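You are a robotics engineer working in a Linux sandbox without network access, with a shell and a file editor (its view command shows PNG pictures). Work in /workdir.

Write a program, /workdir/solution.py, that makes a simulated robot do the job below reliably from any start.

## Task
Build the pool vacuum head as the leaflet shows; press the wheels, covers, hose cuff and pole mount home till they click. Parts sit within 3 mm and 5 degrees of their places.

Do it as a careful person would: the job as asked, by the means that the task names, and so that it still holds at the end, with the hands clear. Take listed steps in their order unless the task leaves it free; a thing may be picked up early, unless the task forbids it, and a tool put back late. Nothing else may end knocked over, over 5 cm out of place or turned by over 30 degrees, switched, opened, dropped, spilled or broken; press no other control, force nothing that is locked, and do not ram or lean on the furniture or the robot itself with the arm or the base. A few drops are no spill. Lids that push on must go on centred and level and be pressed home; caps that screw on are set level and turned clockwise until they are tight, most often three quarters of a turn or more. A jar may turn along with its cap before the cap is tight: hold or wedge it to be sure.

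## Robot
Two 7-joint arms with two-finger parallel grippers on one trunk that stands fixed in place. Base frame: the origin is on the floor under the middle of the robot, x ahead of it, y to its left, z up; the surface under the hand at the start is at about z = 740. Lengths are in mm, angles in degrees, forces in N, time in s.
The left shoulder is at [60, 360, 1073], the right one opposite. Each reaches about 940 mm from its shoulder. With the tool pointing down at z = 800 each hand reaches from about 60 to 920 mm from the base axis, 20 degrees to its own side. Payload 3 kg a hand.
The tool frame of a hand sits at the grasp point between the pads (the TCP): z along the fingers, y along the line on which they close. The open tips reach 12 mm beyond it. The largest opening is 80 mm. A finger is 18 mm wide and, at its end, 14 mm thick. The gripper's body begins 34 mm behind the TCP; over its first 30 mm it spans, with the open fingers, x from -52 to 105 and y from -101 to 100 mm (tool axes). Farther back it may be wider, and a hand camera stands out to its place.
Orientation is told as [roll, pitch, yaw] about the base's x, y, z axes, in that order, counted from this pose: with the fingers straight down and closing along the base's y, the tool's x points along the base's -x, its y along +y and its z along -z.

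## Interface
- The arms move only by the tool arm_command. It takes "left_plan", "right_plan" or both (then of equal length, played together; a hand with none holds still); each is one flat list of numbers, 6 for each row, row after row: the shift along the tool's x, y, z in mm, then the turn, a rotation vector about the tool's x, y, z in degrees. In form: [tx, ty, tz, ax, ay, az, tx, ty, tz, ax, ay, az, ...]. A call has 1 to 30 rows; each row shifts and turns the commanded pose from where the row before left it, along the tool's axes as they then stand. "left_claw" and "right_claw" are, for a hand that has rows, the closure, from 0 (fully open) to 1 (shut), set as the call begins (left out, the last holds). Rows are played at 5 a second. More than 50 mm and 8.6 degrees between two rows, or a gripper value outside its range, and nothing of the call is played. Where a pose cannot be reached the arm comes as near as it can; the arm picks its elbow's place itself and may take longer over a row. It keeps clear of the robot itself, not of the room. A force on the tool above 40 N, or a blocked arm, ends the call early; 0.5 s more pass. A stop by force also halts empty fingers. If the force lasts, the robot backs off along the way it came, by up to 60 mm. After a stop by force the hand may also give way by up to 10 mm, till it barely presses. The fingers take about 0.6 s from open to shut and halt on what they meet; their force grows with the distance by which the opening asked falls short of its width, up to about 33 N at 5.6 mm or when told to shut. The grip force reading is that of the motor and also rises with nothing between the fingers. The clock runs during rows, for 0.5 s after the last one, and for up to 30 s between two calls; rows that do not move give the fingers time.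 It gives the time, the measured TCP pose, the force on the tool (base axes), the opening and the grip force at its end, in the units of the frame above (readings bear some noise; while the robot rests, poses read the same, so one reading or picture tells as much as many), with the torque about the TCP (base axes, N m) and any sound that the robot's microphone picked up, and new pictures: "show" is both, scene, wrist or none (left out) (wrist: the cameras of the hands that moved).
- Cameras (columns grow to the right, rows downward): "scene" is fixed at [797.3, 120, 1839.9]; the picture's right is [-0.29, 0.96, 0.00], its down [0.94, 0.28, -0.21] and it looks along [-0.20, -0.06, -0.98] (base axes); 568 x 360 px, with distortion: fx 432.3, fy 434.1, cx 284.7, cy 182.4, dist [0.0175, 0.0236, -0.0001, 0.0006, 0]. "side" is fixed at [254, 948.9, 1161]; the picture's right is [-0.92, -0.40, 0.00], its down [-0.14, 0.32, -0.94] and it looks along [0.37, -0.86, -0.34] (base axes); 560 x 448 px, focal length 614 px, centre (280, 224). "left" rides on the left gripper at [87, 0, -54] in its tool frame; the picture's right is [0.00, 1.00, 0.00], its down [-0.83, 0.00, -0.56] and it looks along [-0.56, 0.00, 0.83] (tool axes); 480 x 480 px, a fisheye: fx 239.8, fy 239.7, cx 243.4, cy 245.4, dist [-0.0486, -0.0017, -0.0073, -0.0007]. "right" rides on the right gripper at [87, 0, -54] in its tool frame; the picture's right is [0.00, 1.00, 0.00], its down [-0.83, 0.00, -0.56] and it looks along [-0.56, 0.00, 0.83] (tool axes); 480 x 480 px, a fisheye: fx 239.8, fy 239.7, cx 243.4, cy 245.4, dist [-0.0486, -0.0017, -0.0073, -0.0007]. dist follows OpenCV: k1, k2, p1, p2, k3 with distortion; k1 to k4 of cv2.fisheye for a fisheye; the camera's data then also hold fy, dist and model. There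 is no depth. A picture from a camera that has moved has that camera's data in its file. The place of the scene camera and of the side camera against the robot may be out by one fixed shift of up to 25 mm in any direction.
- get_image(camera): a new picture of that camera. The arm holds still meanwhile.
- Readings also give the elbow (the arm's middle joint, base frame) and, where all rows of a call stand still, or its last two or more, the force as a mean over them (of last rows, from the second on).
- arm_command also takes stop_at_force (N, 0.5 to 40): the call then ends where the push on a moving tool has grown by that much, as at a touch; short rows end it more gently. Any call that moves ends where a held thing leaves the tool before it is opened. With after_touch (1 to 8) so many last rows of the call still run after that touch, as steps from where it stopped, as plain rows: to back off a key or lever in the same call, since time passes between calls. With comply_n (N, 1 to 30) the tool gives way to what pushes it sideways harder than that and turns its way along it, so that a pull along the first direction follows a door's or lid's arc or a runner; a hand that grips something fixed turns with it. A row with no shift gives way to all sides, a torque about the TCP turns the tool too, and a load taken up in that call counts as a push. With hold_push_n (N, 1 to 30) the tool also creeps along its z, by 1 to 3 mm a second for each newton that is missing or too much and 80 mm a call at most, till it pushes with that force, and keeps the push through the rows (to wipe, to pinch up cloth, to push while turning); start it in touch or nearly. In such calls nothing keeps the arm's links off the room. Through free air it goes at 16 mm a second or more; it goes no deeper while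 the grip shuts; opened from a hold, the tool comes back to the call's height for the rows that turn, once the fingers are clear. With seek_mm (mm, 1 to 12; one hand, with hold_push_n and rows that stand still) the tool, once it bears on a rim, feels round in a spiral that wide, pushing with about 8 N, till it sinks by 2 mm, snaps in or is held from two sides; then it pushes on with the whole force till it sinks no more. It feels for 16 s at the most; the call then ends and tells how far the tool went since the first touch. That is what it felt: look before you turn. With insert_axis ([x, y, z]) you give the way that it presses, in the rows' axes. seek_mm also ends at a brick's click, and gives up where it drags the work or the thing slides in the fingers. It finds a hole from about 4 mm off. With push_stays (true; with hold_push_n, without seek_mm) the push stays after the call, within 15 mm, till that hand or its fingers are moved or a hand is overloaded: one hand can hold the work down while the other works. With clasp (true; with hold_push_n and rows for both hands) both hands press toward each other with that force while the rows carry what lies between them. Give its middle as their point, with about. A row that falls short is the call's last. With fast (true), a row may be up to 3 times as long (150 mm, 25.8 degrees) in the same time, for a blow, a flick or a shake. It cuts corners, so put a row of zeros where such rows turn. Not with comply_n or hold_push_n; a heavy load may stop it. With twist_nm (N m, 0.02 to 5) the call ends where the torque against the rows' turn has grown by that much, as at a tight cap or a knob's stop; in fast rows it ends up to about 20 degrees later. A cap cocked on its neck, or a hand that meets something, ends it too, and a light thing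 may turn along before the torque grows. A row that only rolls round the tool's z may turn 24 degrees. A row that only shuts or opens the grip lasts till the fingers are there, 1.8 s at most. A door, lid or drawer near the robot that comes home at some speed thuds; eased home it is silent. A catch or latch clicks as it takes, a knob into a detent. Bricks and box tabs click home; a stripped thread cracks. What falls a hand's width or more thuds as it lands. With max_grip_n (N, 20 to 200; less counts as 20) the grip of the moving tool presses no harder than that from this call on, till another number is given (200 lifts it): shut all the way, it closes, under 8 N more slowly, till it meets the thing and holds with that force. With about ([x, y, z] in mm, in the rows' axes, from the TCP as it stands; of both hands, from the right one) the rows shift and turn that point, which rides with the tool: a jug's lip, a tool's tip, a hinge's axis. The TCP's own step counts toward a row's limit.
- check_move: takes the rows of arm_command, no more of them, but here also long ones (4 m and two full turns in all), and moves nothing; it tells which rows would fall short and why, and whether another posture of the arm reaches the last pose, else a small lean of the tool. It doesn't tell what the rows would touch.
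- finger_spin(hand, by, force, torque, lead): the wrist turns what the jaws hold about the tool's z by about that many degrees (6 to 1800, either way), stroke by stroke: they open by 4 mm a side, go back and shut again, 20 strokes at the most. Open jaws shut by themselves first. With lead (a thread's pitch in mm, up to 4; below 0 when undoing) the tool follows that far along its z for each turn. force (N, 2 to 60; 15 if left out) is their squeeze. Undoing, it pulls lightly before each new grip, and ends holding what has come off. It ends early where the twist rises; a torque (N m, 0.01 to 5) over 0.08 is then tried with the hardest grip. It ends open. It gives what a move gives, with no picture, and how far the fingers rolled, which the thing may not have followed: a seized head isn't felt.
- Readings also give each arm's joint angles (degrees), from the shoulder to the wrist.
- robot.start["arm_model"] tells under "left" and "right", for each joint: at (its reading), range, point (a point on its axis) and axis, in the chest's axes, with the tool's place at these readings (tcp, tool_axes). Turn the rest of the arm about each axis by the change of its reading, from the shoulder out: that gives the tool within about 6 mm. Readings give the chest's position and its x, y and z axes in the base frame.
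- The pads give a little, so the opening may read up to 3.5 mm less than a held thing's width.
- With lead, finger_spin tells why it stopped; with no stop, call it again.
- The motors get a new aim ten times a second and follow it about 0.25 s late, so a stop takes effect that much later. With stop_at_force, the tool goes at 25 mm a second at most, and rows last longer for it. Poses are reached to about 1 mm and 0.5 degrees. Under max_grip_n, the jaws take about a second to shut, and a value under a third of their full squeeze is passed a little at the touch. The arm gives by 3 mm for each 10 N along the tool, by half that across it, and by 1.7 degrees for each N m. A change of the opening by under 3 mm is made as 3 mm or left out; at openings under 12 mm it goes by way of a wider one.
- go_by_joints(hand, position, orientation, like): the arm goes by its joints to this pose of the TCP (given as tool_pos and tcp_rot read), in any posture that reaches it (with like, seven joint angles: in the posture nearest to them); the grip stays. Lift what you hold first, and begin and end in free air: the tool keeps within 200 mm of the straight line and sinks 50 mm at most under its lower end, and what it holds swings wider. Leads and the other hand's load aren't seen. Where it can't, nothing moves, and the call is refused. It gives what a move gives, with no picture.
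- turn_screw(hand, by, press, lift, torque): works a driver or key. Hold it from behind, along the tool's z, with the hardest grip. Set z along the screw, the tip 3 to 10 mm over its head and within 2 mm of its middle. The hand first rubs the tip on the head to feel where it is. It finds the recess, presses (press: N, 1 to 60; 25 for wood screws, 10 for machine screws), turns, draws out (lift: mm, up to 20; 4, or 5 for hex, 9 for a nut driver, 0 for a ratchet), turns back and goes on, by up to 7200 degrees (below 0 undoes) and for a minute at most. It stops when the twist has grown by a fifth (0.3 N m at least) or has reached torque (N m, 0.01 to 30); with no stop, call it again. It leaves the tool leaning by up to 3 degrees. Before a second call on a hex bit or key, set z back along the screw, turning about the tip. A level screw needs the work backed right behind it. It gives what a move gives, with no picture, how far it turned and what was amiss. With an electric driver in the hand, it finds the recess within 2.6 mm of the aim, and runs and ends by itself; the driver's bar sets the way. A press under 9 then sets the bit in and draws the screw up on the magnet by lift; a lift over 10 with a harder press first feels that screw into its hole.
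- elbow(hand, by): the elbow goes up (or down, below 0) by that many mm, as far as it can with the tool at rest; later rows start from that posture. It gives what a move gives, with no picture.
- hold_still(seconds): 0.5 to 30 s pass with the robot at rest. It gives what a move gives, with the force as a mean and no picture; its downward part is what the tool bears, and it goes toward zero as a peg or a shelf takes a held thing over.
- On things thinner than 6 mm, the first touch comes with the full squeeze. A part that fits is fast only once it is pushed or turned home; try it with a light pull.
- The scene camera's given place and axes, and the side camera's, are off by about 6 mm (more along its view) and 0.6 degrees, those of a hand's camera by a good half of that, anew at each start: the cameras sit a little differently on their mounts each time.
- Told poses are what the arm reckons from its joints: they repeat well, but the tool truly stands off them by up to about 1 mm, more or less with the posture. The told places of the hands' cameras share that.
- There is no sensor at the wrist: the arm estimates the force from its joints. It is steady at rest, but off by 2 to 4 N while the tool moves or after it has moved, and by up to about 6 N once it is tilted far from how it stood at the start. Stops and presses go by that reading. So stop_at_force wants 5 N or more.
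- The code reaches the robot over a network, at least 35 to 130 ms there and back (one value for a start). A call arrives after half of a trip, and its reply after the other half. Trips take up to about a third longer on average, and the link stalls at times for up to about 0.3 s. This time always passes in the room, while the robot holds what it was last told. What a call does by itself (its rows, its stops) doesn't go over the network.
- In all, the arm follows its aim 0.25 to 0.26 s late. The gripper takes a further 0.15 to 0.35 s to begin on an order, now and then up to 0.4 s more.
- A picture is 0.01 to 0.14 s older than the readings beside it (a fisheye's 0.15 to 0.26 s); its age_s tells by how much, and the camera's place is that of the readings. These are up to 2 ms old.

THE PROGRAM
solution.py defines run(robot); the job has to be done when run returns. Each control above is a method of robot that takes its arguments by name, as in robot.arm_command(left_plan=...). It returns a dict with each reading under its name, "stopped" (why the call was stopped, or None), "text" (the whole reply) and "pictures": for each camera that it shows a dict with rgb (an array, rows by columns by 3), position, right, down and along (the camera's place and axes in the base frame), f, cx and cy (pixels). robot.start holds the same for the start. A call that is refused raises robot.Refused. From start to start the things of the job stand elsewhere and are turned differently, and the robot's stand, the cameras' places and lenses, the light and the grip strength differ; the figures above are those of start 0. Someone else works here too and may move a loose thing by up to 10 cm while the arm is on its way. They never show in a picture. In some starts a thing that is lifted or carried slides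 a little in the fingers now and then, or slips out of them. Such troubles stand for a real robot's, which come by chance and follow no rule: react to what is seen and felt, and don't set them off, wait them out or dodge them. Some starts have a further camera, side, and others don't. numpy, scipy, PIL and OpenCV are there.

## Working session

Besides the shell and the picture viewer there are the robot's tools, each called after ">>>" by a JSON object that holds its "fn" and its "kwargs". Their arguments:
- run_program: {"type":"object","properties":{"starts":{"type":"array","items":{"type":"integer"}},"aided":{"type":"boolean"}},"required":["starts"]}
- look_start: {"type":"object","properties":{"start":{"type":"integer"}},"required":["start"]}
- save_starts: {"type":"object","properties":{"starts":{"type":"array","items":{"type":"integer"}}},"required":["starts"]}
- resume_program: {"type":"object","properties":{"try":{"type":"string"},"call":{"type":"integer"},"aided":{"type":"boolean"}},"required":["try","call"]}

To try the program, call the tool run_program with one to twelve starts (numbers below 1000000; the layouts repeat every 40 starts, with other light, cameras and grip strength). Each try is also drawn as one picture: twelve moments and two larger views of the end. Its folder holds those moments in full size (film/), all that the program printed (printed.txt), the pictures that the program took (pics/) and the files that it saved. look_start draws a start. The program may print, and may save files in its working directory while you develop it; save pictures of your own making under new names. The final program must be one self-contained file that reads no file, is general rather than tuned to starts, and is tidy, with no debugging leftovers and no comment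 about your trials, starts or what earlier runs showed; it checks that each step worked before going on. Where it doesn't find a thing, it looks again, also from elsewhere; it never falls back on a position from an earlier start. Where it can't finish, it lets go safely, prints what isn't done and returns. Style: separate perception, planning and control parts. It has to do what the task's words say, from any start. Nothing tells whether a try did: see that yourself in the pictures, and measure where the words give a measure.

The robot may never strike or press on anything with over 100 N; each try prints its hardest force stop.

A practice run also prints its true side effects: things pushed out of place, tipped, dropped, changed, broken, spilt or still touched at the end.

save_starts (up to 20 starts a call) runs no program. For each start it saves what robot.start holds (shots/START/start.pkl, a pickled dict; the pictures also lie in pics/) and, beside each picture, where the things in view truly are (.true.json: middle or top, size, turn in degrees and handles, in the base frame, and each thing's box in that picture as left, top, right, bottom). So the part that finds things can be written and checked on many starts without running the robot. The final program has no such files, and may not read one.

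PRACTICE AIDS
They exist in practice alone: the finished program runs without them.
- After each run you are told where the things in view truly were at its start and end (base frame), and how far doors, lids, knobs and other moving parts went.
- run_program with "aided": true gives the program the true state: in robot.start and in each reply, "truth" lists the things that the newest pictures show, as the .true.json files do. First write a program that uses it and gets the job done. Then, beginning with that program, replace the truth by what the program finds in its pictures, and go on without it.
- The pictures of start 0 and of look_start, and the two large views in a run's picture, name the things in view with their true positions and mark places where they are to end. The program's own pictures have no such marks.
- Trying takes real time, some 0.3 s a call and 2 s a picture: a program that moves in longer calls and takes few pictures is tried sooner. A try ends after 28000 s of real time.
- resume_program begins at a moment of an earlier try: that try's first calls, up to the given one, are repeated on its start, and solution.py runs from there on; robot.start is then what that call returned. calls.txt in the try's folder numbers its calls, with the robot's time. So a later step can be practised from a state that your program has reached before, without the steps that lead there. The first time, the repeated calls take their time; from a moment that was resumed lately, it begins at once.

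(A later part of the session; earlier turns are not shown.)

```bash
cd /workdir/dev; cat src/40_planning.py
```

```text
# ======================================================================================
# Planning
# ======================================================================================

GATE = 75.0        # straight approaches begin this far out
BERTH = 14.0       # free moves keep this far from everything
CRUISE = 800.0     # and stay this high, since loose things may have been moved
MOST_LEAN = 42.0   # of the tool from the vertical, near the table


def about(axis, angles):
    return Rotation.from_rotvec(np.multiply.outer(np.nan_to_num(angles), axis)).as_matrix()


class Arm:
    """Kinematics of one arm. A posture is its seven joint angles."""

    UPPER, FORE, HAND = np.array([[82.5, 0, 316], [-82.5, 0, 384], [-88, 0, 207]])
    RADII = np.array([85, 80, 80, 80, 75, 75, 80, 85, 62.0])

    def __init__(self, model, chest):
        self.shoulder = np.add(chest, model["point"][0])
        self.limits = np.array(model["range"], float)
        self.signs = np.where(np.arange(7) % 2, 1.0, np.sign(model["axis"][0][2]))
        self.failures = []  # tool poses at which a step has gone wrong
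        side = np.sign(self.shoulder[1])
        self.parked = self.posture(shift(330, 520 * side, TABLE + 290) @ turn(Z, 30 * side) @ TOOL_DOWN)[0]

    def forward(self, postures):
        """The tool's poses, and the middles of balls (RADII) that fill the links."""
        q = np.radians(np.atleast_2d(postures) * self.signs).T
        upper = about(Z, q[0]) @ about(Y, q[1]) @ about(Z, q[2])
        fore = upper @ about(Y, q[3])
        hand = fore @ about(Z, q[4]) @ about(Y, q[5])
        elbow = self.shoulder + upper @ self.UPPER
        wrist = elbow + fore @ self.FORE
        tools = np.tile(np.eye(4), (len(wrist), 1, 1))
        tools[:, :3, :3], tools[:, :3, 3] = hand @ about(Z, q[6]), wrist + hand @ self.HAND
        balls = [self.shoulder + share * (elbow - self.shoulder) for share in (0, 0.35, 0.7, 1)]
        balls += [wrist - share * fore[..., 2] for share in (290, 190, 95, 0)]
        return tools, np.stack(balls + [wrist + hand @ (self.HAND * X)], 1)

    def postures(self, tool):
        """All postures with the tool at this pose, in closed form for each angle of the last joint."""
        q7 = np.radians(np.arange(*self.limits[6], 1.5)) * self.signs[6]
        hand = tool[:3, :3] @ about(Z, -q7)
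        back = np.einsum("nji,nj->ni", hand, self.shoulder - tool[:3, 3] + hand @ self.HAND)
        upper, fore = np.linalg.norm(self.UPPER), np.linalg.norm(self.FORE)
        bend = ((back ** 2).sum(1) - upper ** 2 - fore ** 2) / (2 * upper * fore)
        q4 = (np.arccos(np.clip(bend, -1, 1)) + np.arctan2(*self.UPPER[::2]) - np.arctan2(*self.FORE[::2]))
        seen = -self.FORE - about(Y, -q4) @ self.UPPER
        slant = seen[:, 2] / np.hypot(back[:, 0], back[:, 2])
        real = (np.abs(bend) < 1) & (np.abs(slant) < 1)
        if not real.any():
            return np.zeros((0, 7))
        q4, q7, hand, back, seen, slant = (v[real] for v in (q4, q7, hand, back, seen, slant))
        found = []
        for wrist in (1, -1):
            q6 = wrist * np.arccos(slant) - np.arctan2(back[:, 0], back[:, 2])
            bent = np.einsum("nij,nj->ni", about(Y, q6), back)
            q5 = np.arctan2(0, seen[:, 0]) - np.arctan2(bent[:, 1], bent[:, 0])
            m = hand @ about(Y, -q6) @ about(Z, -q5) @ about(Y, -q4)
            found += [np.column_stack([np.arctan2(s * m[:, 1, 2], s * m[:, 0, 2]),
                                       s * np.arccos(np.clip(m[:, 2, 2], -1, 1)),
                                       np.arctan2(s * m[:, 2, 1], -s * m[:, 2, 0]), q4, q5, q6, q7])
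                      for s in (1, -1)]
        low, high = self.limits.T
        found = (np.degrees(np.vstack(found)) * self.signs - low) % 360 + low
        return found[((found > low + 4) & (found < high - 4)).all(1)]

    def strain(self, postures):
        """Grows near the joints' limits, near full stretch and away from elbow up."""
        room = np.minimum(postures - self.limits[:, 0], self.limits[:, 1] - postures)
        return ((np.maximum(0, 28 - room) ** 2).sum(-1) / 120
                + (np.maximum(0, 62 - postures[..., 3]) / 14) ** 2
                + ((postures[..., [0, 2, 4]] / [70, 55, 90]) ** 2).sum(-1))

    def posture(self, tool, like=None):
        """The easiest posture for a tool pose and its strain; (None, inf) if out of reach."""
        found = self.postures(tool)
        if not len(found):
            return None, np.inf
        strain = self.strain(found)
        best = (strain if like is None else strain + (((found - like) / 12) ** 2).sum(1)).argmin()
        return found[best], strain[best]


def box_distance(boxes, points):
    """The least distance from any of the points to any of the boxes; below zero inside."""
    if not len(points):
        return np.inf
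    out = [np.maximum(boxes[:, 0, i, None] - points[:, i], points[:, i] - boxes[:, 1, i, None]) for i in range(3)]
    deepest = np.maximum(np.maximum(out[0], out[1]), out[2]).min()
    return deepest if deepest < 0 else np.sqrt(sum(np.maximum(one, 0) ** 2 for one in out).min())


def lowest(tool, boxes):
    return (apply(tool, boxes.mean(1))[:, 2] - (boxes[:, 1] - boxes[:, 0]) / 2 @ np.abs(tool[2, :3])).min()


class Obstacles:
    """The table and the surfaces of some things, to measure a hand's distance from."""

    def __init__(self, things):
        self.floor = TABLE
        self.points = np.concatenate([np.zeros((0, 3))] + [
            apply(thing.pose, thing.kind.mesh.surface[0]) for thing in things])
        self.tree = cKDTree(self.points)

    def distance(self, tool, boxes, limit):
        """From boxes that ride with the tool to the nearest thing or the table, up to the limit."""
        least = min(limit, lowest(tool, boxes) - self.floor)
        low, high = boxes.min((0, 1)) - limit, boxes.max((0, 1)) + limit
        local = tool[:3, :3].T @ (self.points[self.points[:, 2] > lowest(tool, boxes) - limit] - tool[:3, 3]).T
        near = ((local > low[:, None]) & (local < high[:, None])).all(0)
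        return min(least, box_distance(boxes, local[:, near].T))

    def ball_distance(self, balls):
        """From the balls of an arm's links to the nearest thing or the table."""
        nearest = self.tree.query(balls, distance_upper_bound=150)[0]
        return (np.minimum(nearest, balls[..., 2] - TABLE) - Arm.RADII).min()


def load_boxes(kind, grip, gap):
    """The boxes of a hand, with one more round the part that it holds."""
    corners = apply(inv(grip), kind.mesh.corners)
    return np.concatenate([hand_boxes(gap), [[corners.min(0), corners.max(0)]]])


def lean_of(tool):
    return math.degrees(math.acos(max(-1.0, min(1.0, -tool[2, 2]))))


def gate_of(tool):
    """Where the straight way along the fingers to a pick begins."""
    return backed(tool, GATE / np.cos(np.radians(lean_of(tool))))


@dataclass
class Choice:
    """One way to do a step: the hand, the tool's pose, the grasp, and what all the rest costs."""
    cost: float = np.inf
    hand: str = None
    tool: np.ndarray = None
    grasp: Grasp = None
    seat: int = None


def cheapest(choices):
    return min(choices, key=lambda choice: choice.cost, default=Choice())


def room_between(given, taken):
    """How far apart two hands with these grasps stay as they come and go, up to 7 mm."""
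    room, boxes = 7.0, hand_boxes(given.gap)
    low, high = boxes.min((0, 1)) - room, boxes.max((0, 1)) + room
    for giver, taker in ((0, 0), (0, 15), (15, 0), (0, 35), (35, 0)):
        if room > 0:
            points = apply(inv(backed(given.pose, giver)) @ backed(taken.pose, taker), hand_outline(taken.gap))
            room = min(room, box_distance(boxes, points[((points > low) & (points < high)).all(1)]))
    return room


@lru_cache(maxsize=None)
def exchange(kind, given, taken):
    """The best pose, in a part's frame, for a second hand to take it in this grasp."""
    choices = []
    for twin in kind.turns:
        tool = twin @ taken.pose
        between = angle_between(given.pose[:3, 2], tool[:3, 2])
        room = room_between(given, Grasp(tool, taken.width)) if between > 75 else 0
        if room > 2:
            choices.append(Choice(8 / room + ((between - 100) / 60) ** 2, tool=tool))
    return cheapest(choices)


def rough_grasps(kind, pose):
    """Yields grasps from above on a part however it lies, the firmest first."""
    leans = [np.eye(4)] + [turn(turn(Z, heading)[:3, 0], lean) for lean in (20, 36) for heading in range(0, 360, 45)]
    found = []
    for lean, yaw in itertools.product(leans, range(0, 180, 15)):
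        axes = inv(pose) @ shift(*pose[:3, 3]) @ lean @ turn(Z, yaw) @ TOOL_DOWN
        points = apply(inv(axes), kind.mesh.surface[0][:2000])
        for along, depth in itertools.product((0, -10, 10, -22, 22, -45, 45), (26, 18, 12, 8)):
            column = points[np.abs(points[:, 0] - along) < 9]
            tips = column[:, 2].min(initial=np.inf) + depth
            held = column[column[:, 2] < tips]
            core = held[(np.abs(held[:, 0] - along) < 6) & (held[:, 2] < tips - 3), 1]
            if len(core) > 8 and 8 < np.ptp(held[:, 1]) < 68:
                low, high = held[:, 1].min(), held[:, 1].max()
                first, second = held[held[:, 1] < low + 1].mean(0), held[held[:, 1] > high - 1].mean(0)
                wedge, skew = high - low - np.ptp(core), np.hypot(*(second - first)[::2]) / (high - low)
                cost = (0.6 * wedge ** 2 + 10 * skew ** 2 + (np.hypot(along, (low + high) / 2) / 12) ** 2
                        + (14 / depth) ** 2 + (lean_of(lean @ TOOL_DOWN) / 20) ** 2)
                found.append((cost, axes @ shift(along, (low + high) / 2, tips - 12), high - low))
    for cost, grip, width in sorted(found, key=lambda one: one[0])[:1500]:
        yield from (Grasp(grip @ twin, width, cost, rough=True) for twin in HALF_TURN)


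class PartPlanner:
    """Finds the way of one part to a free seat: pick, hand over or set down, and insert."""

    HANDOVER, DETOUR = 6.0, 25.0

    def __init__(self, arms, scene, thing):
        self.arms, self.scene, self.thing, self.kind = arms, scene, thing, thing.kind
        self.obstacles = Obstacles(scene.besides(thing))
        self.insertion = lru_cache(maxsize=None)(self.insertion)
        self.handover = lru_cache(maxsize=None)(self.handover)

    def reach_cost(self, hand, tool, gate, grasp, least):
        """The cost of coming straight from the gate to a tool pose and working the jaws there.

        It is inf if that leaves less room than the least, and grows with each failure at such a pose.
        """
        if lean_of(tool) > MOST_LEAN:
            return np.inf
        arm, boxes, room = self.arms[hand], hand_boxes(grasp.gap, grasp.width), 6.0
        for share in (0, 0.2, 0.45, 0.7, 1):
            room = min(room, self.obstacles.distance(shift(*share * (gate - tool)[:3, 3]) @ tool, boxes, 6))
            if room < least:
                return np.inf
        posture, strain = arm.posture(tool)
        if posture is None:
            return np.inf
        outer = arm.posture(gate, posture)[0]
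        if outer is None or np.abs(outer - posture).max() > 45:
            return np.inf
        if self.obstacles.ball_distance(arm.forward([posture, outer])[1]) < BERTH:
            return np.inf
        failures = sum(max(gap_between(other, tool)) < 12 for other in arm.failures)
        return strain + (lean_of(tool) / 20) ** 2 + 2 / max(room, 0.5) + 4 * failures

    def seat_cost(self, hand, tool, grasp, least):
        if lean_of(tool) > 22 - 4 * least or grasp.width > 40:
            return np.inf
        return self.reach_cost(hand, tool, raised(tool, GATE), grasp, least)

    def insertion(self, hand, grasp):
        """The best free seat for the part as this hand holds it."""
        choices = []
        for seat in self.open_seats:
            for twin in self.kind.turns:
                tool = self.scene.body.pose @ self.kind.seats[seat] @ twin @ grasp.pose
                choices.append(Choice(self.seat_cost(hand, tool, grasp, 0.3), hand, tool, grasp, seat))
        return cheapest(choices)

    @cached_property
    def open_seats(self):
        """The free seats that no loose thing lies in or over."""
        strays = Obstacles([thing for thing in self.scene.among("loose") if thing not in (self.thing, self.scene.body)])
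        seats = {seat: apply(self.scene.body.pose @ self.kind.seats[seat], self.kind.mesh.surface[0])
                 for seat in self.scene.free_seats(self.kind)}
        return [seat for seat, points in seats.items()
                if strays.tree.query(np.vstack([points, points + 15 * Z]), distance_upper_bound=2.5)[0].min() > 2]

    def handover(self, hand, grasp, depth=2):
        """The best grasp for the other hand to take the part in, on its way to a seat."""
        best, taker = Choice(), OTHER[hand]
        for taken in sorted(self.kind.grasps, key=lambda one: one.cost):
            rest = self.HANDOVER + taken.cost
            if rest >= best.cost:
                break
            onward = self.insertion(taker, taken).cost
            if depth > 1 and onward > self.HANDOVER and taken.cost < 1.6:
                onward = min(onward, self.handover(taker, taken, depth - 1).cost)
            if rest + onward < best.cost:
                meeting = exchange(self.kind, grasp, taken)
                best = cheapest([best, Choice(rest + onward + meeting.cost, taker, meeting.tool, taken)])
        return best

    def onward_cost(self, hand, grasp):
        direct = self.insertion(hand, grasp).cost
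        return direct if direct < self.HANDOVER else min(direct, self.handover(hand, grasp).cost)

    def take_cost(self, hand, tool, grasp, least=1.2):
        return self.reach_cost(hand, tool, gate_of(tool), grasp, least)

    def pick(self, pose, detour=DETOUR):
        """The best pick of the part at this pose; detour is the cost of setting it down elsewhere."""
        best = Choice()
        for grasp, hand in itertools.product(sorted(self.kind.grasps, key=lambda one: one.cost), self.arms):
            tools = sorted((pose @ twin @ grasp.pose for twin in self.kind.turns), key=lean_of)
            if grasp.cost >= best.cost or lean_of(tools[0]) > MOST_LEAN:
                continue
            reach = cheapest(Choice(self.take_cost(hand, tool, grasp), tool=tool)
                             for tool in tools if grasp.cost + (lean_of(tool) / 20) ** 2 < best.cost)
            if grasp.cost + reach.cost < best.cost:
                cost = grasp.cost + reach.cost + min(self.onward_cost(hand, grasp), detour)
                best = cheapest([best, Choice(cost, hand, reach.tool, grasp)])
        for grasp in rough_grasps(self.kind, pose) if best.cost > detour + 8 else ():
            if detour + 8 + grasp.cost >= best.cost:
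                break
            tool = pose @ grasp.pose
            best = cheapest([best] + [Choice(detour + 5 + grasp.cost + self.take_cost(hand, tool, grasp),
                                             hand, tool, grasp) for hand in self.arms])
        return best

    def press(self):
        """The best pose of a hand with its fingertips, a little apart, just over the top of the seated part."""
        top = np.r_[self.thing.pose[:2, 3], apply(self.thing.pose, self.kind.mesh.corners)[:, 2].max() + 18]
        grasp = Grasp(np.eye(4), 0.0)
        tools = [frame(top, side * self.scene.body.pose[:3, 0], -Z) for side in (1, -1)]
        return cheapest(Choice(self.take_cost(hand, tool, grasp), hand, tool, grasp)
                        for hand in self.arms for tool in tools)

    def set_down(self, hand, grasp):
        """Where to lay the held part on the table so that it can be taken well from there."""
        hanging = TOOL_DOWN @ inv(grasp.pose)
        hanging = raised(hanging, -min(apply(hanging, self.kind.mesh.corners)[:, 2].min(), -14))
        hanging[:2, 3] = 0
        settled = min((self.kind.resting(up) @ twin for up in self.kind.ups for twin in self.kind.turns),
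                      key=lambda pose: lean_of(pose @ grasp.pose))
        fallback = Choice()
        for spot in itertools.islice(self.free_spots(), 8):
            for rest in (settled, hanging):
                tools = [shift(*spot, TABLE) @ turn(Z, yaw) @ rest @ grasp.pose for yaw in range(0, 360, 30)]
                choices = [Choice(self.reach_cost(hand, tool, raised(tool, GATE), grasp, 0.5), hand, tool, grasp)
                           for tool in tools]
                choices = sorted((one for one in choices if one.cost < np.inf), key=lambda one: one.cost)
                for choice in choices[:2]:
                    if rest is hanging or self.pick(choice.tool @ inv(grasp.pose), np.inf).cost < self.DETOUR:
                        return choice
                if choices:
                    fallback = cheapest([fallback] + choices)
                    break
        return fallback

    def free_spots(self):
        """Yields places of bare table that lie well apart, the roomiest and handiest first."""
        spots = plane_points(360, 780, -380, 380, 20).reshape(-1, 3) + (TABLE + 12) * Z
        room = np.minimum(self.obstacles.tree.query(spots)[0] - self.kind.mesh.radius, 60)
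        order, given = np.argsort(np.linalg.norm(spots[:, :2] - (480, 0), axis=1) / 8 - room), []
        for spot in spots[order][room[order] > 15, :2]:
            if all(np.linalg.norm(spot - other) > 70 for other in given):
                given.append(spot)
                yield spot

    def crowding(self, pose):
        """Whether the part at this pose would come close to another thing."""
        return self.obstacles.tree.query(apply(pose, self.kind.mesh.surface[0]))[0].min() < 8

    def meeting_place(self, hand, given, taken):
        """The best pose of the part for a handover: low, easy for both arms, over bare table."""
        grasps = {hand: given, OTHER[hand]: taken}
        left, right = (grasps[side].pose[:3, 2] for side in ("left", "right"))
        middle = (given.pose[:3, 3] + taken.pose[:3, 3]) / 2
        down = left + right if np.linalg.norm(left + right) > 0.3 else -given.pose[:3, 0]
        pair, found = frame(middle, right - left, down), []
        for x, y, forward in itertools.product((380, 460, 540, 620), (-120, 0, 120), (0, 25)):
            below = self.obstacles.tree.query([x, y, TABLE + 15])[0]
            for height in (110, 140, 180, 240):
                pose = shift(x, y, TABLE + height) @ turn(Y, -forward) @ frame((0, 0, 0), Y, -Z) @ inv(pair)
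                cost = height / 40 + 3 * (below < 45)
                for side, grasp in grasps.items():
                    cost += self.meeting_cost(side, pose @ grasp.pose, grasp) if cost < np.inf else 0
                if cost < np.inf:
                    found.append(Choice(cost, tool=pose))
                    break
        return cheapest(found).tool

    def meeting_cost(self, hand, tool, grasp):
        arm = self.arms[hand]
        if self.obstacles.distance(tool, load_boxes(self.kind, grasp.pose, 80), 30) < BERTH + 8:
            return np.inf
        posture, strain = arm.posture(tool)
        if posture is None:
            return np.inf
        outer = arm.posture(backed(tool, GATE), posture)[0]
        if outer is None or np.abs(outer - posture).max() > 45:
            return np.inf
        clear = self.obstacles.ball_distance(arm.forward([posture, outer])[1]) > BERTH + 8
        return strain if clear else np.inf


class PathPlanner:
    """Finds moves by the joints that keep one arm and its load off the things and the other arm."""

    def __init__(self, arm, boxes, obstacles, other_arm, other_posture, other_boxes):
        self.arm, self.boxes, self.obstacles = arm, boxes, obstacles
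        tools, balls = other_arm.forward(other_posture)
        self.other_tool, self.other_balls, self.other_boxes = tools[0], balls[0], other_boxes
        self.outline = boxes_mesh(boxes).surface[0][::6]

    def room(self, posture):
        """The least distance from the arm in this posture to anything, up to twice the berth."""
        (tool,), (balls,) = self.arm.forward(posture)
        apart = np.linalg.norm(balls[:, None] - self.other_balls, axis=2) - Arm.RADII[:, None] - Arm.RADII
        outline = apply(tool, self.outline)
        to_links = np.linalg.norm(outline[:, None] - self.other_balls, axis=2) - Arm.RADII
        back = inv(self.other_tool)
        to_hand = [box_distance(self.other_boxes, apply(back, balls[i:i + 1])) - Arm.RADII[i] for i in (-3, -2, -1)]
        return min(self.obstacles.distance(tool, self.boxes, 2 * BERTH), self.obstacles.ball_distance(balls),
                   apart.min(), to_links.min(), *to_hand, box_distance(self.other_boxes, apply(back, outline)))

    def is_clear(self, start, goal, least):
        steps = np.linspace(start, goal, int(np.abs((goal - start) * [1, 1, 1, 1, 0.5, 0.5, 0.25]).max() / 1.5) + 3)
        places = self.arm.forward(steps)[0][:, :3, 3]
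        if places[:, 2].min() < min(places[0, 2], places[-1, 2]) - 35:
            return False
        order = np.argsort(np.random.default_rng(0).random(len(steps)))
        return all(self.room(steps[i]) >= least for i in order)

    def clearing(self, posture, least):
        """The roomiest posture that is a short, clear step away from this one."""
        tool = self.arm.forward(posture)[0][0]
        steps = [self.arm.posture(shift(*60 * unit(way)) @ tool, posture)[0]
                 for way in itertools.product((-1, 0, 1), (0, -1, 1), (1, 0)) if any(way)]
        return max((step for step in steps if step is not None and self.is_clear(posture, step, least)),
                   key=self.room, default=posture)

    def routes(self, start, goal):
        """Lists of postures by way of which the arm might go, the shortest first."""
        lift, random = -np.eye(7)[1], np.random.default_rng(0)
        routes = [[]] + [[start + share * (goal - start) + angle * lift for share in shares]
                         for angle in (5, 10, 18, 30) for shares in ((0.5,), (0.2, 0.8), (0, 0.5, 1))]
        routes += [[start + 12 * lift, self.arm.parked, goal + 12 * lift], [self.arm.parked]]
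        routes += [[start + 8 * lift, (start + goal) / 2 + 15 * lift + random.normal(0, 22, 7), goal + 8 * lift]
                   for _ in range(40)]
        return [[np.clip(via, self.arm.limits[:, 0] + 6, self.arm.limits[:, 1] - 6) for via in route]
                for route in routes]

    def paths(self, start, goal):
        """Yields clear lists of postures that end at the goal; if need be, they first step out of tight places."""
        ends = [lowest(tool, self.boxes) for tool in self.arm.forward([start, goal])[0]]
        self.obstacles.floor = min(CRUISE, *ends) - BERTH
        if self.room(goal) < 4:
            return
        for berth, roundabout in itertools.product((BERTH, BERTH / 2), (False, True)):
            least = min(berth, self.room(start) - 1, self.room(goal) - 1)
            head = [start] + [self.clearing(start, least) for _ in range(roundabout)]
            tail = [self.clearing(goal, least) for _ in range(roundabout)] + [goal]
            for route in self.routes(head[-1], tail[0]):
                stops = head + route + tail
                if all(self.is_clear(a, b, least) for a, b in zip(stops, stops[1:])):
                    yield stops[1:]


def corner_first(kind, seat, sides, play, height):
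    """A snug part's pose when it leans so that the corner of its foot on these sides leads.

    That corner is at this height over its place in the seat, with this much play to both its walls.
    It lies lower than the two corners next to it by a third of the seat's depth.
    """
    corner = np.multiply(kind.snug_corner, (*sides, 1))
    lean = turn(np.degrees([-1 / corner[1], 1 / corner[0], 0]) * kind.rims[-1] / 6)
    aside = np.multiply(sides, play if kind.hollow else -play)
    return seat @ shift(*aside, height) @ shift(*corner) @ lean @ shift(*-corner)


def viewpoints(arm, boxes, obstacles, target, height, heading, aside):
    """Tool poses that put the camera over a target, best first.

    heading counts from the arm's reach; aside is how far the camera should be off the target's vertical.
    """
    outward = np.degrees(np.arctan2(*(target - arm.shoulder)[1::-1]))
    found = []
    for yaw, lean, off in itertools.product(range(-180, 180, 30), (0, 18, 35), (37, 87)):
        tool = (shift(*target) @ turn(Z, outward) @ turn(Y, -lean) @ turn(Z, yaw) @ TOOL_DOWN
                @ shift(off - CAMERA_X, 0, -height))
        posture, strain = arm.posture(tool)
        cost = strain + (lean / 18) ** 2 + (off != aside) + (((yaw - heading + 180) % 360 - 180) / 25) ** 2
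        found.append((cost, tool, posture))
    for cost, tool, posture in sorted(found, key=lambda one: one[0]):
        if (cost < np.inf and obstacles.distance(tool, boxes, 30) > BERTH + 10
                and obstacles.ball_distance(arm.forward(posture)[1]) > BERTH + 10):
            yield tool
```

```bash
cd /workdir/dev; cat src/50_control.py src/10_geometry.py
```

```text
# ======================================================================================
# Control
# ======================================================================================

class Setback(Exception):
    """A step did not go as planned. The job goes on from how things stand."""


@contextmanager
def noting_setbacks():
    try:
        yield
    except Setback as setback:
        print(f"Setback: {setback}.")


class Rig:
    """The robot's readings and moves, and what its hands hold."""

    STILL = [0.0] * 6

    def __init__(self, robot, scene):
        self.robot, self.scene, self.readings = robot, scene, robot.start
        self.arms = {hand: Arm(robot.start["arm_model"][hand], robot.start["chest position"]) for hand in OTHER}
        self.mounts = {hand: np.eye(4) for hand in OTHER}
        self.aims = {hand: self.tool(hand) for hand in OTHER}  # the commanded poses, from which rows count
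        self.holds = {}
        self.clicks = 0

    def tool(self, hand):
        pose = shift(*self.readings[f"{hand}_tool_pos"])
        pose[:3, :3] = Rotation.from_euler("xyz", self.readings[f"{hand}_tcp_rot"], degrees=True).as_matrix()
        return pose @ TOOL_DOWN

    def posture(self, hand):
        return np.array(self.readings[f"{hand}_joint angles"], float)

    def gap(self, hand):
        return self.readings[f"{hand}_finger_gap"]

    def boxes(self, hand):
        hold = self.holds.get(hand)
        return load_boxes(hold.thing.kind, hold.grasp.pose, self.gap(hand)) if hold else hand_boxes(self.gap(hand))

    def call(self, control, **arguments):
        """Runs a control, keeps track of the held parts and returns whether it ran to its end."""
        try:
            self.readings = control(**arguments)
        except self.robot.Refused:
            return False
        sounds = "".join(line for line in self.readings["text"].splitlines() if line.startswith("heard"))
        self.clicks += "snap" in sounds or "click" in sounds
        for hand in OTHER if "pop" in sounds else ():
            self.scene.note_pop(self.tool(hand)[:3, 3])
        for hand, hold in list(self.holds.items()):
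            hold.thing.pose = self.tool(hand) @ inv(hold.grasp.pose)
            if self.gap(hand) < hold.grasp.width - 6:  # the fingers have it by something else, if at all
                hold.tries = 0
            if self.gap(hand) < 1:
                del self.holds[hand]
                self.aims[hand] = self.tool(hand)
                hold.thing.state, hold.thing.pose[2, 3] = "lost", TABLE + 10
                raise Setback(f"the {hold.thing.kind.name} slipped out of the fingers")
        return not self.readings["stopped"]

    def glide(self, hand, goal, pace=25.0, touch=12.0):
        """Moves in a straight line, pace mm a row, and returns False if it meets something."""
        start = self.aims[hand] if max(gap_between(self.aims[hand], self.tool(hand))) < 8 else self.tool(hand)
        way, spin = np.split(pose_step(inv(start) @ goal), 2)
        count = int(max(np.linalg.norm(way) / pace, np.linalg.norm(spin) / 4)) + 1
        rows = [np.r_[apply(turn(spin, -i / count), way), spin] / count for i in range(count)]
        arrived = all(self.call(self.robot.arm_command, stop_at_force=touch,
                                **{f"{hand}_plan": np.concatenate(rows[i:i + 30]).tolist()})
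                      for i in range(0, count, 30))
        share = 1.0 if arrived else (inv(start) @ self.tool(hand))[:3, 3] @ way / (way @ way + 1e-9)
        self.aims[hand] = start @ shift(*share * way) @ turn(spin, np.clip(share, 0, 1))
        return arrived

    def reach(self, hand, goal, **options):
        """A glide that has to arrive."""
        for _ in range(2):
            self.glide(hand, goal, **options)
            if max(gap_between(self.tool(hand), goal)) < 2.5:
                return
        raise Setback(f"the {hand} hand was held up on its way")

    @contextmanager
    def approach(self, hand, gate, tool):
        """Takes a hand to the gate of a tool pose, for the steps within.

        If they are set back, the hand returns to the gate and the pose is noted as a failure.
        """
        self.arms[hand].failures.append(tool)
        self.travel(hand, gate, tool)
        try:
            yield
        except Setback:
            self.glide(hand, gate, touch=20)
            raise
        self.arms[hand].failures.pop()

    def set_jaws(self, hand, gap):
        """Opens or shuts the fingers and waits till they stand still."""
        for _ in range(3):
            before = self.gap(hand)
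            self.call(self.robot.arm_command, **{f"{hand}_plan": self.STILL * 3, f"{hand}_claw": 1 - gap / 80})
            gripping = gap == 0 and self.readings[f"{hand}_grasp_force"] > 15 and abs(self.gap(hand) - before) < 0.5
            if abs(self.gap(hand) - gap) < 3 or gripping:
                return

    def release(self, hand):
        self.set_jaws(hand, self.holds.pop(hand).grasp.gap)

    def look(self, *hands):
        """Views of these hands' cameras."""
        self.call(self.robot.arm_command, show="wrist", **{f"{hand}_plan": self.STILL for hand in hands})
        return [View(self.readings["pictures"][hand], self.mounts[hand],
                     [(own_hand_mesh(self.gap(hand)), self.tool(hand)),
                      (boxes_mesh(hand_boxes(self.gap(OTHER[hand]))), self.tool(OTHER[hand]))])
                for hand in hands]

    def see_hold(self, hand, views, height=None):
        """Measures how the part sits in the hand; a grasp that can't be made out is given up."""
        hold = self.holds[hand]
        if not hold.see(self.tool(hand), views, height):
            hold.tries = 0
            raise Setback(f"the {hold.thing.kind.name} can't be made out in the fingers")

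    def travel(self, hand, goal, toward=None):
        """Takes a hand through free air to a pose, in a posture from which it can go on toward another."""
        arm = self.arms[hand]
        like = None if toward is None else arm.posture(toward)[0]
        posture = arm.posture(goal, like)[0]
        if posture is None:
            raise Setback(f"the {hand} hand can't reach there")
        if OTHER[hand] not in self.holds:
            self.park(OTHER[hand])
        self.travel_to_posture(hand, posture)

    def park(self, hand):
        if np.abs(self.posture(hand) - self.arms[hand].parked).max() > 8:
            self.travel_to_posture(hand, self.arms[hand].parked)

    def travel_to_posture(self, hand, goal):
        arm, other = self.arms[hand], OTHER[hand]
        obstacles = Obstacles(self.scene.besides())
        for _ in range(3):
            if obstacles.distance(self.tool(hand), self.boxes(hand), BERTH) < 0.7 * BERTH:
                self.glide(hand, raised(self.tool(hand), 35))
        for _ in range(3):
            planner = PathPlanner(arm, self.boxes(hand), obstacles,
                                  self.arms[other], self.posture(other), self.boxes(other))
            start = self.posture(hand)
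            for path in itertools.islice(planner.paths(start, goal), 6):
                if all(self.go_by_joints(hand, posture) for posture in path):
                    return
                if np.abs(self.posture(hand) - start).max() > 1:
                    break
            else:
                break
        raise Setback(f"the {hand} arm found no free way")

    def go_by_joints(self, hand, posture):
        tool = self.arms[hand].forward(posture)[0][0]
        with warnings.catch_warnings(action="ignore"):
            angles = Rotation.from_matrix((tool @ TOOL_DOWN)[:3, :3]).as_euler("xyz", degrees=True)
        self.call(self.robot.go_by_joints, hand=hand, position=tool[:3, 3].tolist(),
                  orientation=angles.tolist(), like=posture.tolist())
        arrived = max(gap_between(self.tool(hand), tool)) < 5
        self.aims[hand] = tool if arrived else self.tool(hand)
        return arrived


class Insertion:
    """The last stretch of a held part's way into its seat, by sight and by touch."""

    OFFSETS = [(0, 0), (0, 0), (1, 1), (-1, -1), (1, -1), (-1, 1)]   # of the tries, from where the seat is seen

    def __init__(self, rig, hand, seat):
        self.rig, self.hand, self.scene, self.hold = rig, hand, rig.scene, rig.holds[hand]
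        self.kind, self.clicks = self.hold.thing.kind, rig.clicks
        self.place = self.kind.seats[seat]

    @property
    def seat(self):
        return self.scene.body.pose @ self.place

    @property
    def clicked(self):
        return self.rig.clicks > self.clicks

    @property
    def height(self):
        """How far the part is above its seat."""
        return self.hold.thing.pose[2, 3] - self.seat[2, 3]

    def tool_for(self, pose):
        """The tool's pose that puts the part where it would be at home if its seat were moved to this pose."""
        home = self.kind.nearest_twin(self.seat, self.hold.thing.pose) @ self.hold.grasp.pose
        return pose @ inv(self.seat) @ home

    def tool_over(self, height, offset=(0, 0)):
        """The tool's pose that holds the part this high over its seat, and this far along the body's axes."""
        return self.tool_for(self.scene.body.pose @ shift(*offset, height) @ self.place)

    def see(self, height=None):
        """Measures the part in the hand and the body under it in one picture."""
        view, = self.rig.look(self.hand)
        self.rig.see_hold(self.hand, [view], height)
        stayed = self.scene.follow(self.scene.body, [view], 4.0)
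        self.scene.review(view, but=self.scene.body)
        if not stayed:
            raise Setback("the body is no longer where it was")

    def line_up(self):
        """Comes down to just above the seat's rim, correcting the aim from two pictures."""
        for above in (7, 2.5):
            self.see()
            planner = PartPlanner(self.rig.arms, self.scene, self.hold.thing)
            if planner.seat_cost(self.hand, self.tool_over(0), self.hold.grasp, -0.5) == np.inf:
                raise Setback(f"the {self.kind.name} can't be brought to its seat as it is")
            self.rig.reach(self.hand, self.tool_over(self.kind.rims[0] + above), pace=12, touch=7)

    def feel_in(self):
        """Lowers the part gently. Where it catches, it is lifted, seen anew and tried a little to one side."""
        rig, hand = self.rig, self.hand
        for attempt, offset in enumerate(self.OFFSETS):
            if attempt:
                rim = min(self.kind.rims, key=lambda rim: abs(rim - self.height))
                error = self.height - rim
                rig.glide(hand, raised(rig.aims[hand], max(-error, 0) + 3.5), pace=3)
                self.see(self.hold.thing.pose[2, 3] - error if abs(error) < 3.5 else None)
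                rig.glide(hand, self.tool_over(self.height, offset), pace=1.5, touch=6)
            rig.glide(hand, self.tool_over(-3, offset), pace=1.0, touch=6)
            if self.press_home():
                return True
        self.hold.tries = 0
        return False

    def lean_in(self):
        """Dips one corner past the rim, slides it against both walls there, then rights the part."""
        rig, hand, rim = self.rig, self.hand, self.kind.rims[-1]
        play, lead = 1.5 + rim / 9, rim / 3

        def leaning(sides, play, height):
            return self.tool_for(corner_first(self.kind, self.seat, sides, play, height))

        sides = min(itertools.product((1, -1), repeat=2),
                    key=lambda sides: rig.arms[hand].posture(leaning(sides, play, rim))[1])
        rig.reach(hand, leaning(sides, play, rim + 2.5), pace=4, touch=7)
        rig.glide(hand, leaning(sides, play, rim - 3 * lead), pace=1.0, touch=6)
        height = (rig.tool(hand) - leaning(sides, 0, 0))[2, 3]
        if height > rim - lead / 4:
            return False
        rig.glide(hand, leaning(sides, -2, max(height + 0.3, rim - lead)), pace=1.0)
        if rig.glide(hand, leaning(sides, -1.5, rim - 2 * lead), pace=1.0):
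            rig.glide(hand, self.tool_over(rim - 2 * lead), pace=2.0)
        return self.press_home()

    def press_home(self):
        """Presses a part that has entered its seat, harder each time, till it clicks; tells if it lies deep."""
        if self.height < 0.6 * self.kind.rims[-1]:
            for force in (22, 31, 35) if self.kind.clicks else (6,):
                if not self.clicked:
                    self.rig.glide(self.hand, raised(self.rig.aims[self.hand], -self.height - 22), pace=1.0, touch=force)
        return self.clicked or self.height < 2.0
"""Builds the pool vacuum head: wheels, weights, covers, hose cuff and pole mount.

Lengths are in mm and angles in degrees. A pose is a 4 x 4 matrix. The file has five parts:
geometry, models of the things, perception, planning and control, with the job at the end.
"""
import copy
import itertools
import math
import warnings
from contextlib import contextmanager, suppress
from dataclasses import dataclass, field
from functools import cached_property, lru_cache

import cv2
import numpy as np
from scipy import ndimage
from scipy.optimize import least_squares
from scipy.spatial import cKDTree
from scipy.spatial.transform import Rotation

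# ======================================================================================
# Geometry
# ======================================================================================

X, Y, Z = np.eye(3)
TOOL_DOWN = np.diag([-1.0, 1.0, -1.0, 1.0])


def shift(x=0.0, y=0.0, z=0.0):
    pose = np.eye(4)
    pose[:3, 3] = x, y, z
    return pose


def turn(axis, angle=1.0):
    pose = np.eye(4)
    pose[:3, :3] = Rotation.from_rotvec(np.asarray(axis, float) * angle, degrees=True).as_matrix()
    return pose


def frame(origin, x_axis, z_axis):
    """The pose with this z axis whose x axis is nearest to the given one."""
    z_axis = unit(z_axis)
    y_axis = unit(np.cross(z_axis, x_axis))
    pose = shift(*origin)
    pose[:3, :3] = np.column_stack([np.cross(y_axis, z_axis), y_axis, z_axis])
    return pose


def unit(vectors):
    vectors = np.asarray(vectors, float)
    return vectors / (np.linalg.norm(vectors, axis=-1, keepdims=True) + 1e-12)


def inv(pose):
    return np.linalg.inv(pose)


def apply(pose, points):
    return np.asarray(points, float) @ pose[:3, :3].T + pose[:3, 3]


def step_pose(step):
    """The pose for six numbers: a shift, then a rotation vector."""
    return shift(*step[:3]) @ turn(step[3:])


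def pose_step(pose):
    return np.r_[pose[:3, 3], Rotation.from_matrix(pose[:3, :3]).as_rotvec(degrees=True)]


def gap_between(first, second):
    """The distance and the angle between two poses."""
    step = pose_step(inv(first) @ second)
    return np.linalg.norm(step[:3]), np.linalg.norm(step[3:])


def angle_between(first, second):
    return np.degrees(np.arccos(np.clip(unit(first) @ unit(second), -1, 1)))


def raised(pose, height):
    return shift(z=height) @ pose


def backed(tool, distance):
    """A tool pose drawn back along its fingers."""
    return tool @ shift(z=-distance)


def swing(source, target):
    """The least turn that takes one direction into another."""
    axis = np.cross(unit(source), unit(target))
    return turn(unit(axis) if np.linalg.norm(axis) > 1e-9 else X, angle_between(source, target))


def rectangle(half_x, half_y, z=0.0, radius=0.0):
    """A counter-clockwise ring of points, with rounded corners if a radius is given."""
    arc = np.linspace(0, 90, 7) if radius else [45]
    return np.array([[sx * (half_x - radius) + radius * np.cos(np.radians(90 * i + a)),
                      sy * (half_y - radius) + radius * np.sin(np.radians(90 * i + a)), z]
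                     for i, (sx, sy) in enumerate([(1, 1), (-1, 1), (-1, -1), (1, -1)])
                     for a in arc])


def lathe(profile, sides=32):
    """The rings of a surface of revolution about z, from (radius, z) pairs."""
    angle = np.linspace(0, 2 * np.pi, sides, endpoint=False)
    return np.array([np.column_stack([r * np.cos(angle), r * np.sin(angle), np.full(sides, z)])
                     for r, z in profile])


def capped(*rings):
    """Closes a stack of rings at both ends."""
    ends = [np.broadcast_to(ring.mean(0), ring.shape) for ring in (rings[0], rings[-1])]
    return np.array([ends[0], *rings, ends[1]])


def block(half_x, half_y, bottom, top):
    return capped(rectangle(half_x, half_y, bottom), rectangle(half_x, half_y, top))


def bevelled_block(half_x, half_y, bottom, top, bevel):
    def ring(inset, z, corner):
        a, b = half_x - inset, half_y - inset
        return np.array([[sx * x, sy * y, z] for sx, sy in ((1, 1), (-1, 1), (-1, -1), (1, -1))
                         for x, y in [(a, b - corner), (a - corner, b)][::sx * sy]])
    return capped(ring(bevel, bottom, 0.01), ring(0, bottom + bevel, bevel),
                  ring(0, top - bevel, bevel), ring(bevel, top, 0.01))


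def fence(inner, outer, bottom, top):
    """A rectangular wall on a floor, from its inner and outer half sizes."""
    return np.array([rectangle(outer[0] + 0.1, outer[1] + 0.1, bottom), rectangle(*outer, bottom),
                     rectangle(*outer, top), rectangle(*inner, top), rectangle(*inner, bottom),
                     rectangle(inner[0] - 0.1, inner[1] - 0.1, bottom)])


class Mesh:
    """Stacks of rings joined by quads; keeps the edges with the normals on both their sides."""

    def __init__(self, *stacks):
        self.stacks = stacks
        starts, ends, lefts, rights, triangles = [], [], [], [], []
        for rings in stacks:
            onward = np.roll(rings, -1, axis=1)
            normals = unit(np.cross(onward[1:] - rings[:-1], rings[1:] - onward[:-1]))
            starts += [rings[1:-1], rings[:-1]]
            ends += [onward[1:-1], rings[1:]]
            lefts += [normals[1:], np.roll(normals, 1, axis=1)]
            rights += [normals[:-1], normals]
            triangles += [np.stack([rings[:-1], onward[:-1], onward[1:]], 2).reshape(-1, 3, 3),
                          np.stack([rings[:-1], onward[1:], rings[1:]], 2).reshape(-1, 3, 3)]
        start, end, left, right = (np.concatenate([a.reshape(-1, 3) for a in arrays])
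                                   for arrays in (starts, ends, lefts, rights))
        real = (np.linalg.norm(end - start, axis=1) > 0.3) & ((left * right).sum(1) < 0.9999)
        self.start, self.end, self.left, self.right = start[real], end[real], left[real], right[real]
        triangles = np.concatenate(triangles)
        areas = np.cross(triangles[:, 1] - triangles[:, 0], triangles[:, 2] - triangles[:, 0])
        real = np.linalg.norm(areas, axis=1) > 1e-3
        self.triangles, self.normals = triangles[real], unit(areas[real])
        self.offsets = (self.normals * self.triangles[:, 0]).sum(1)
        self.corners = np.unique(self.triangles.reshape(-1, 3), axis=0)
        self.radius = np.linalg.norm(self.corners, axis=1).max()

    @cached_property
    def surface(self):
        """Points spread evenly over the surface, in random order, and the normal at each."""
        pitch = max(2.0, self.radius / 55)
        points, normals = [], []
        for triangle, normal in zip(self.triangles, self.normals):
            steps = int(np.linalg.norm(triangle - triangle[[1, 2, 0]], axis=1).max() / pitch) + 1
            i, j = np.triu_indices(steps + 1)
            points.append(np.column_stack([i, j - i, steps - j]) / steps @ triangle)
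            normals.append(np.broadcast_to(normal, points[-1].shape))
        points, normals = np.concatenate(points), np.concatenate(normals)
        first = np.unique(np.rint(points / pitch), axis=0, return_index=True)[1]
        first = np.random.default_rng(0).permutation(first)
        return points[first], normals[first]

    def hides(self, eye, points, slack=0.7):
        """Which points lie behind the mesh as seen from the eye (all in the mesh's frame)."""
        rays = points - eye
        hit = np.linalg.norm(np.cross(unit(rays), eye), axis=1) < self.radius
        if hit.any():
            a, b, c = (self.triangles[self.normals @ eye > self.offsets][:, i] - eye for i in range(3))
            normal = np.cross(b - a, c - a)
            rays = rays[hit] - slack * unit(rays[hit])
            behind = rays @ normal.T < (normal * a).sum(1)
            for first, second in ((a, b), (b, c), (c, a)):
                behind &= rays @ np.cross(first, second).T <= 0
            hit[hit] = behind.any(1)
        return hit
```

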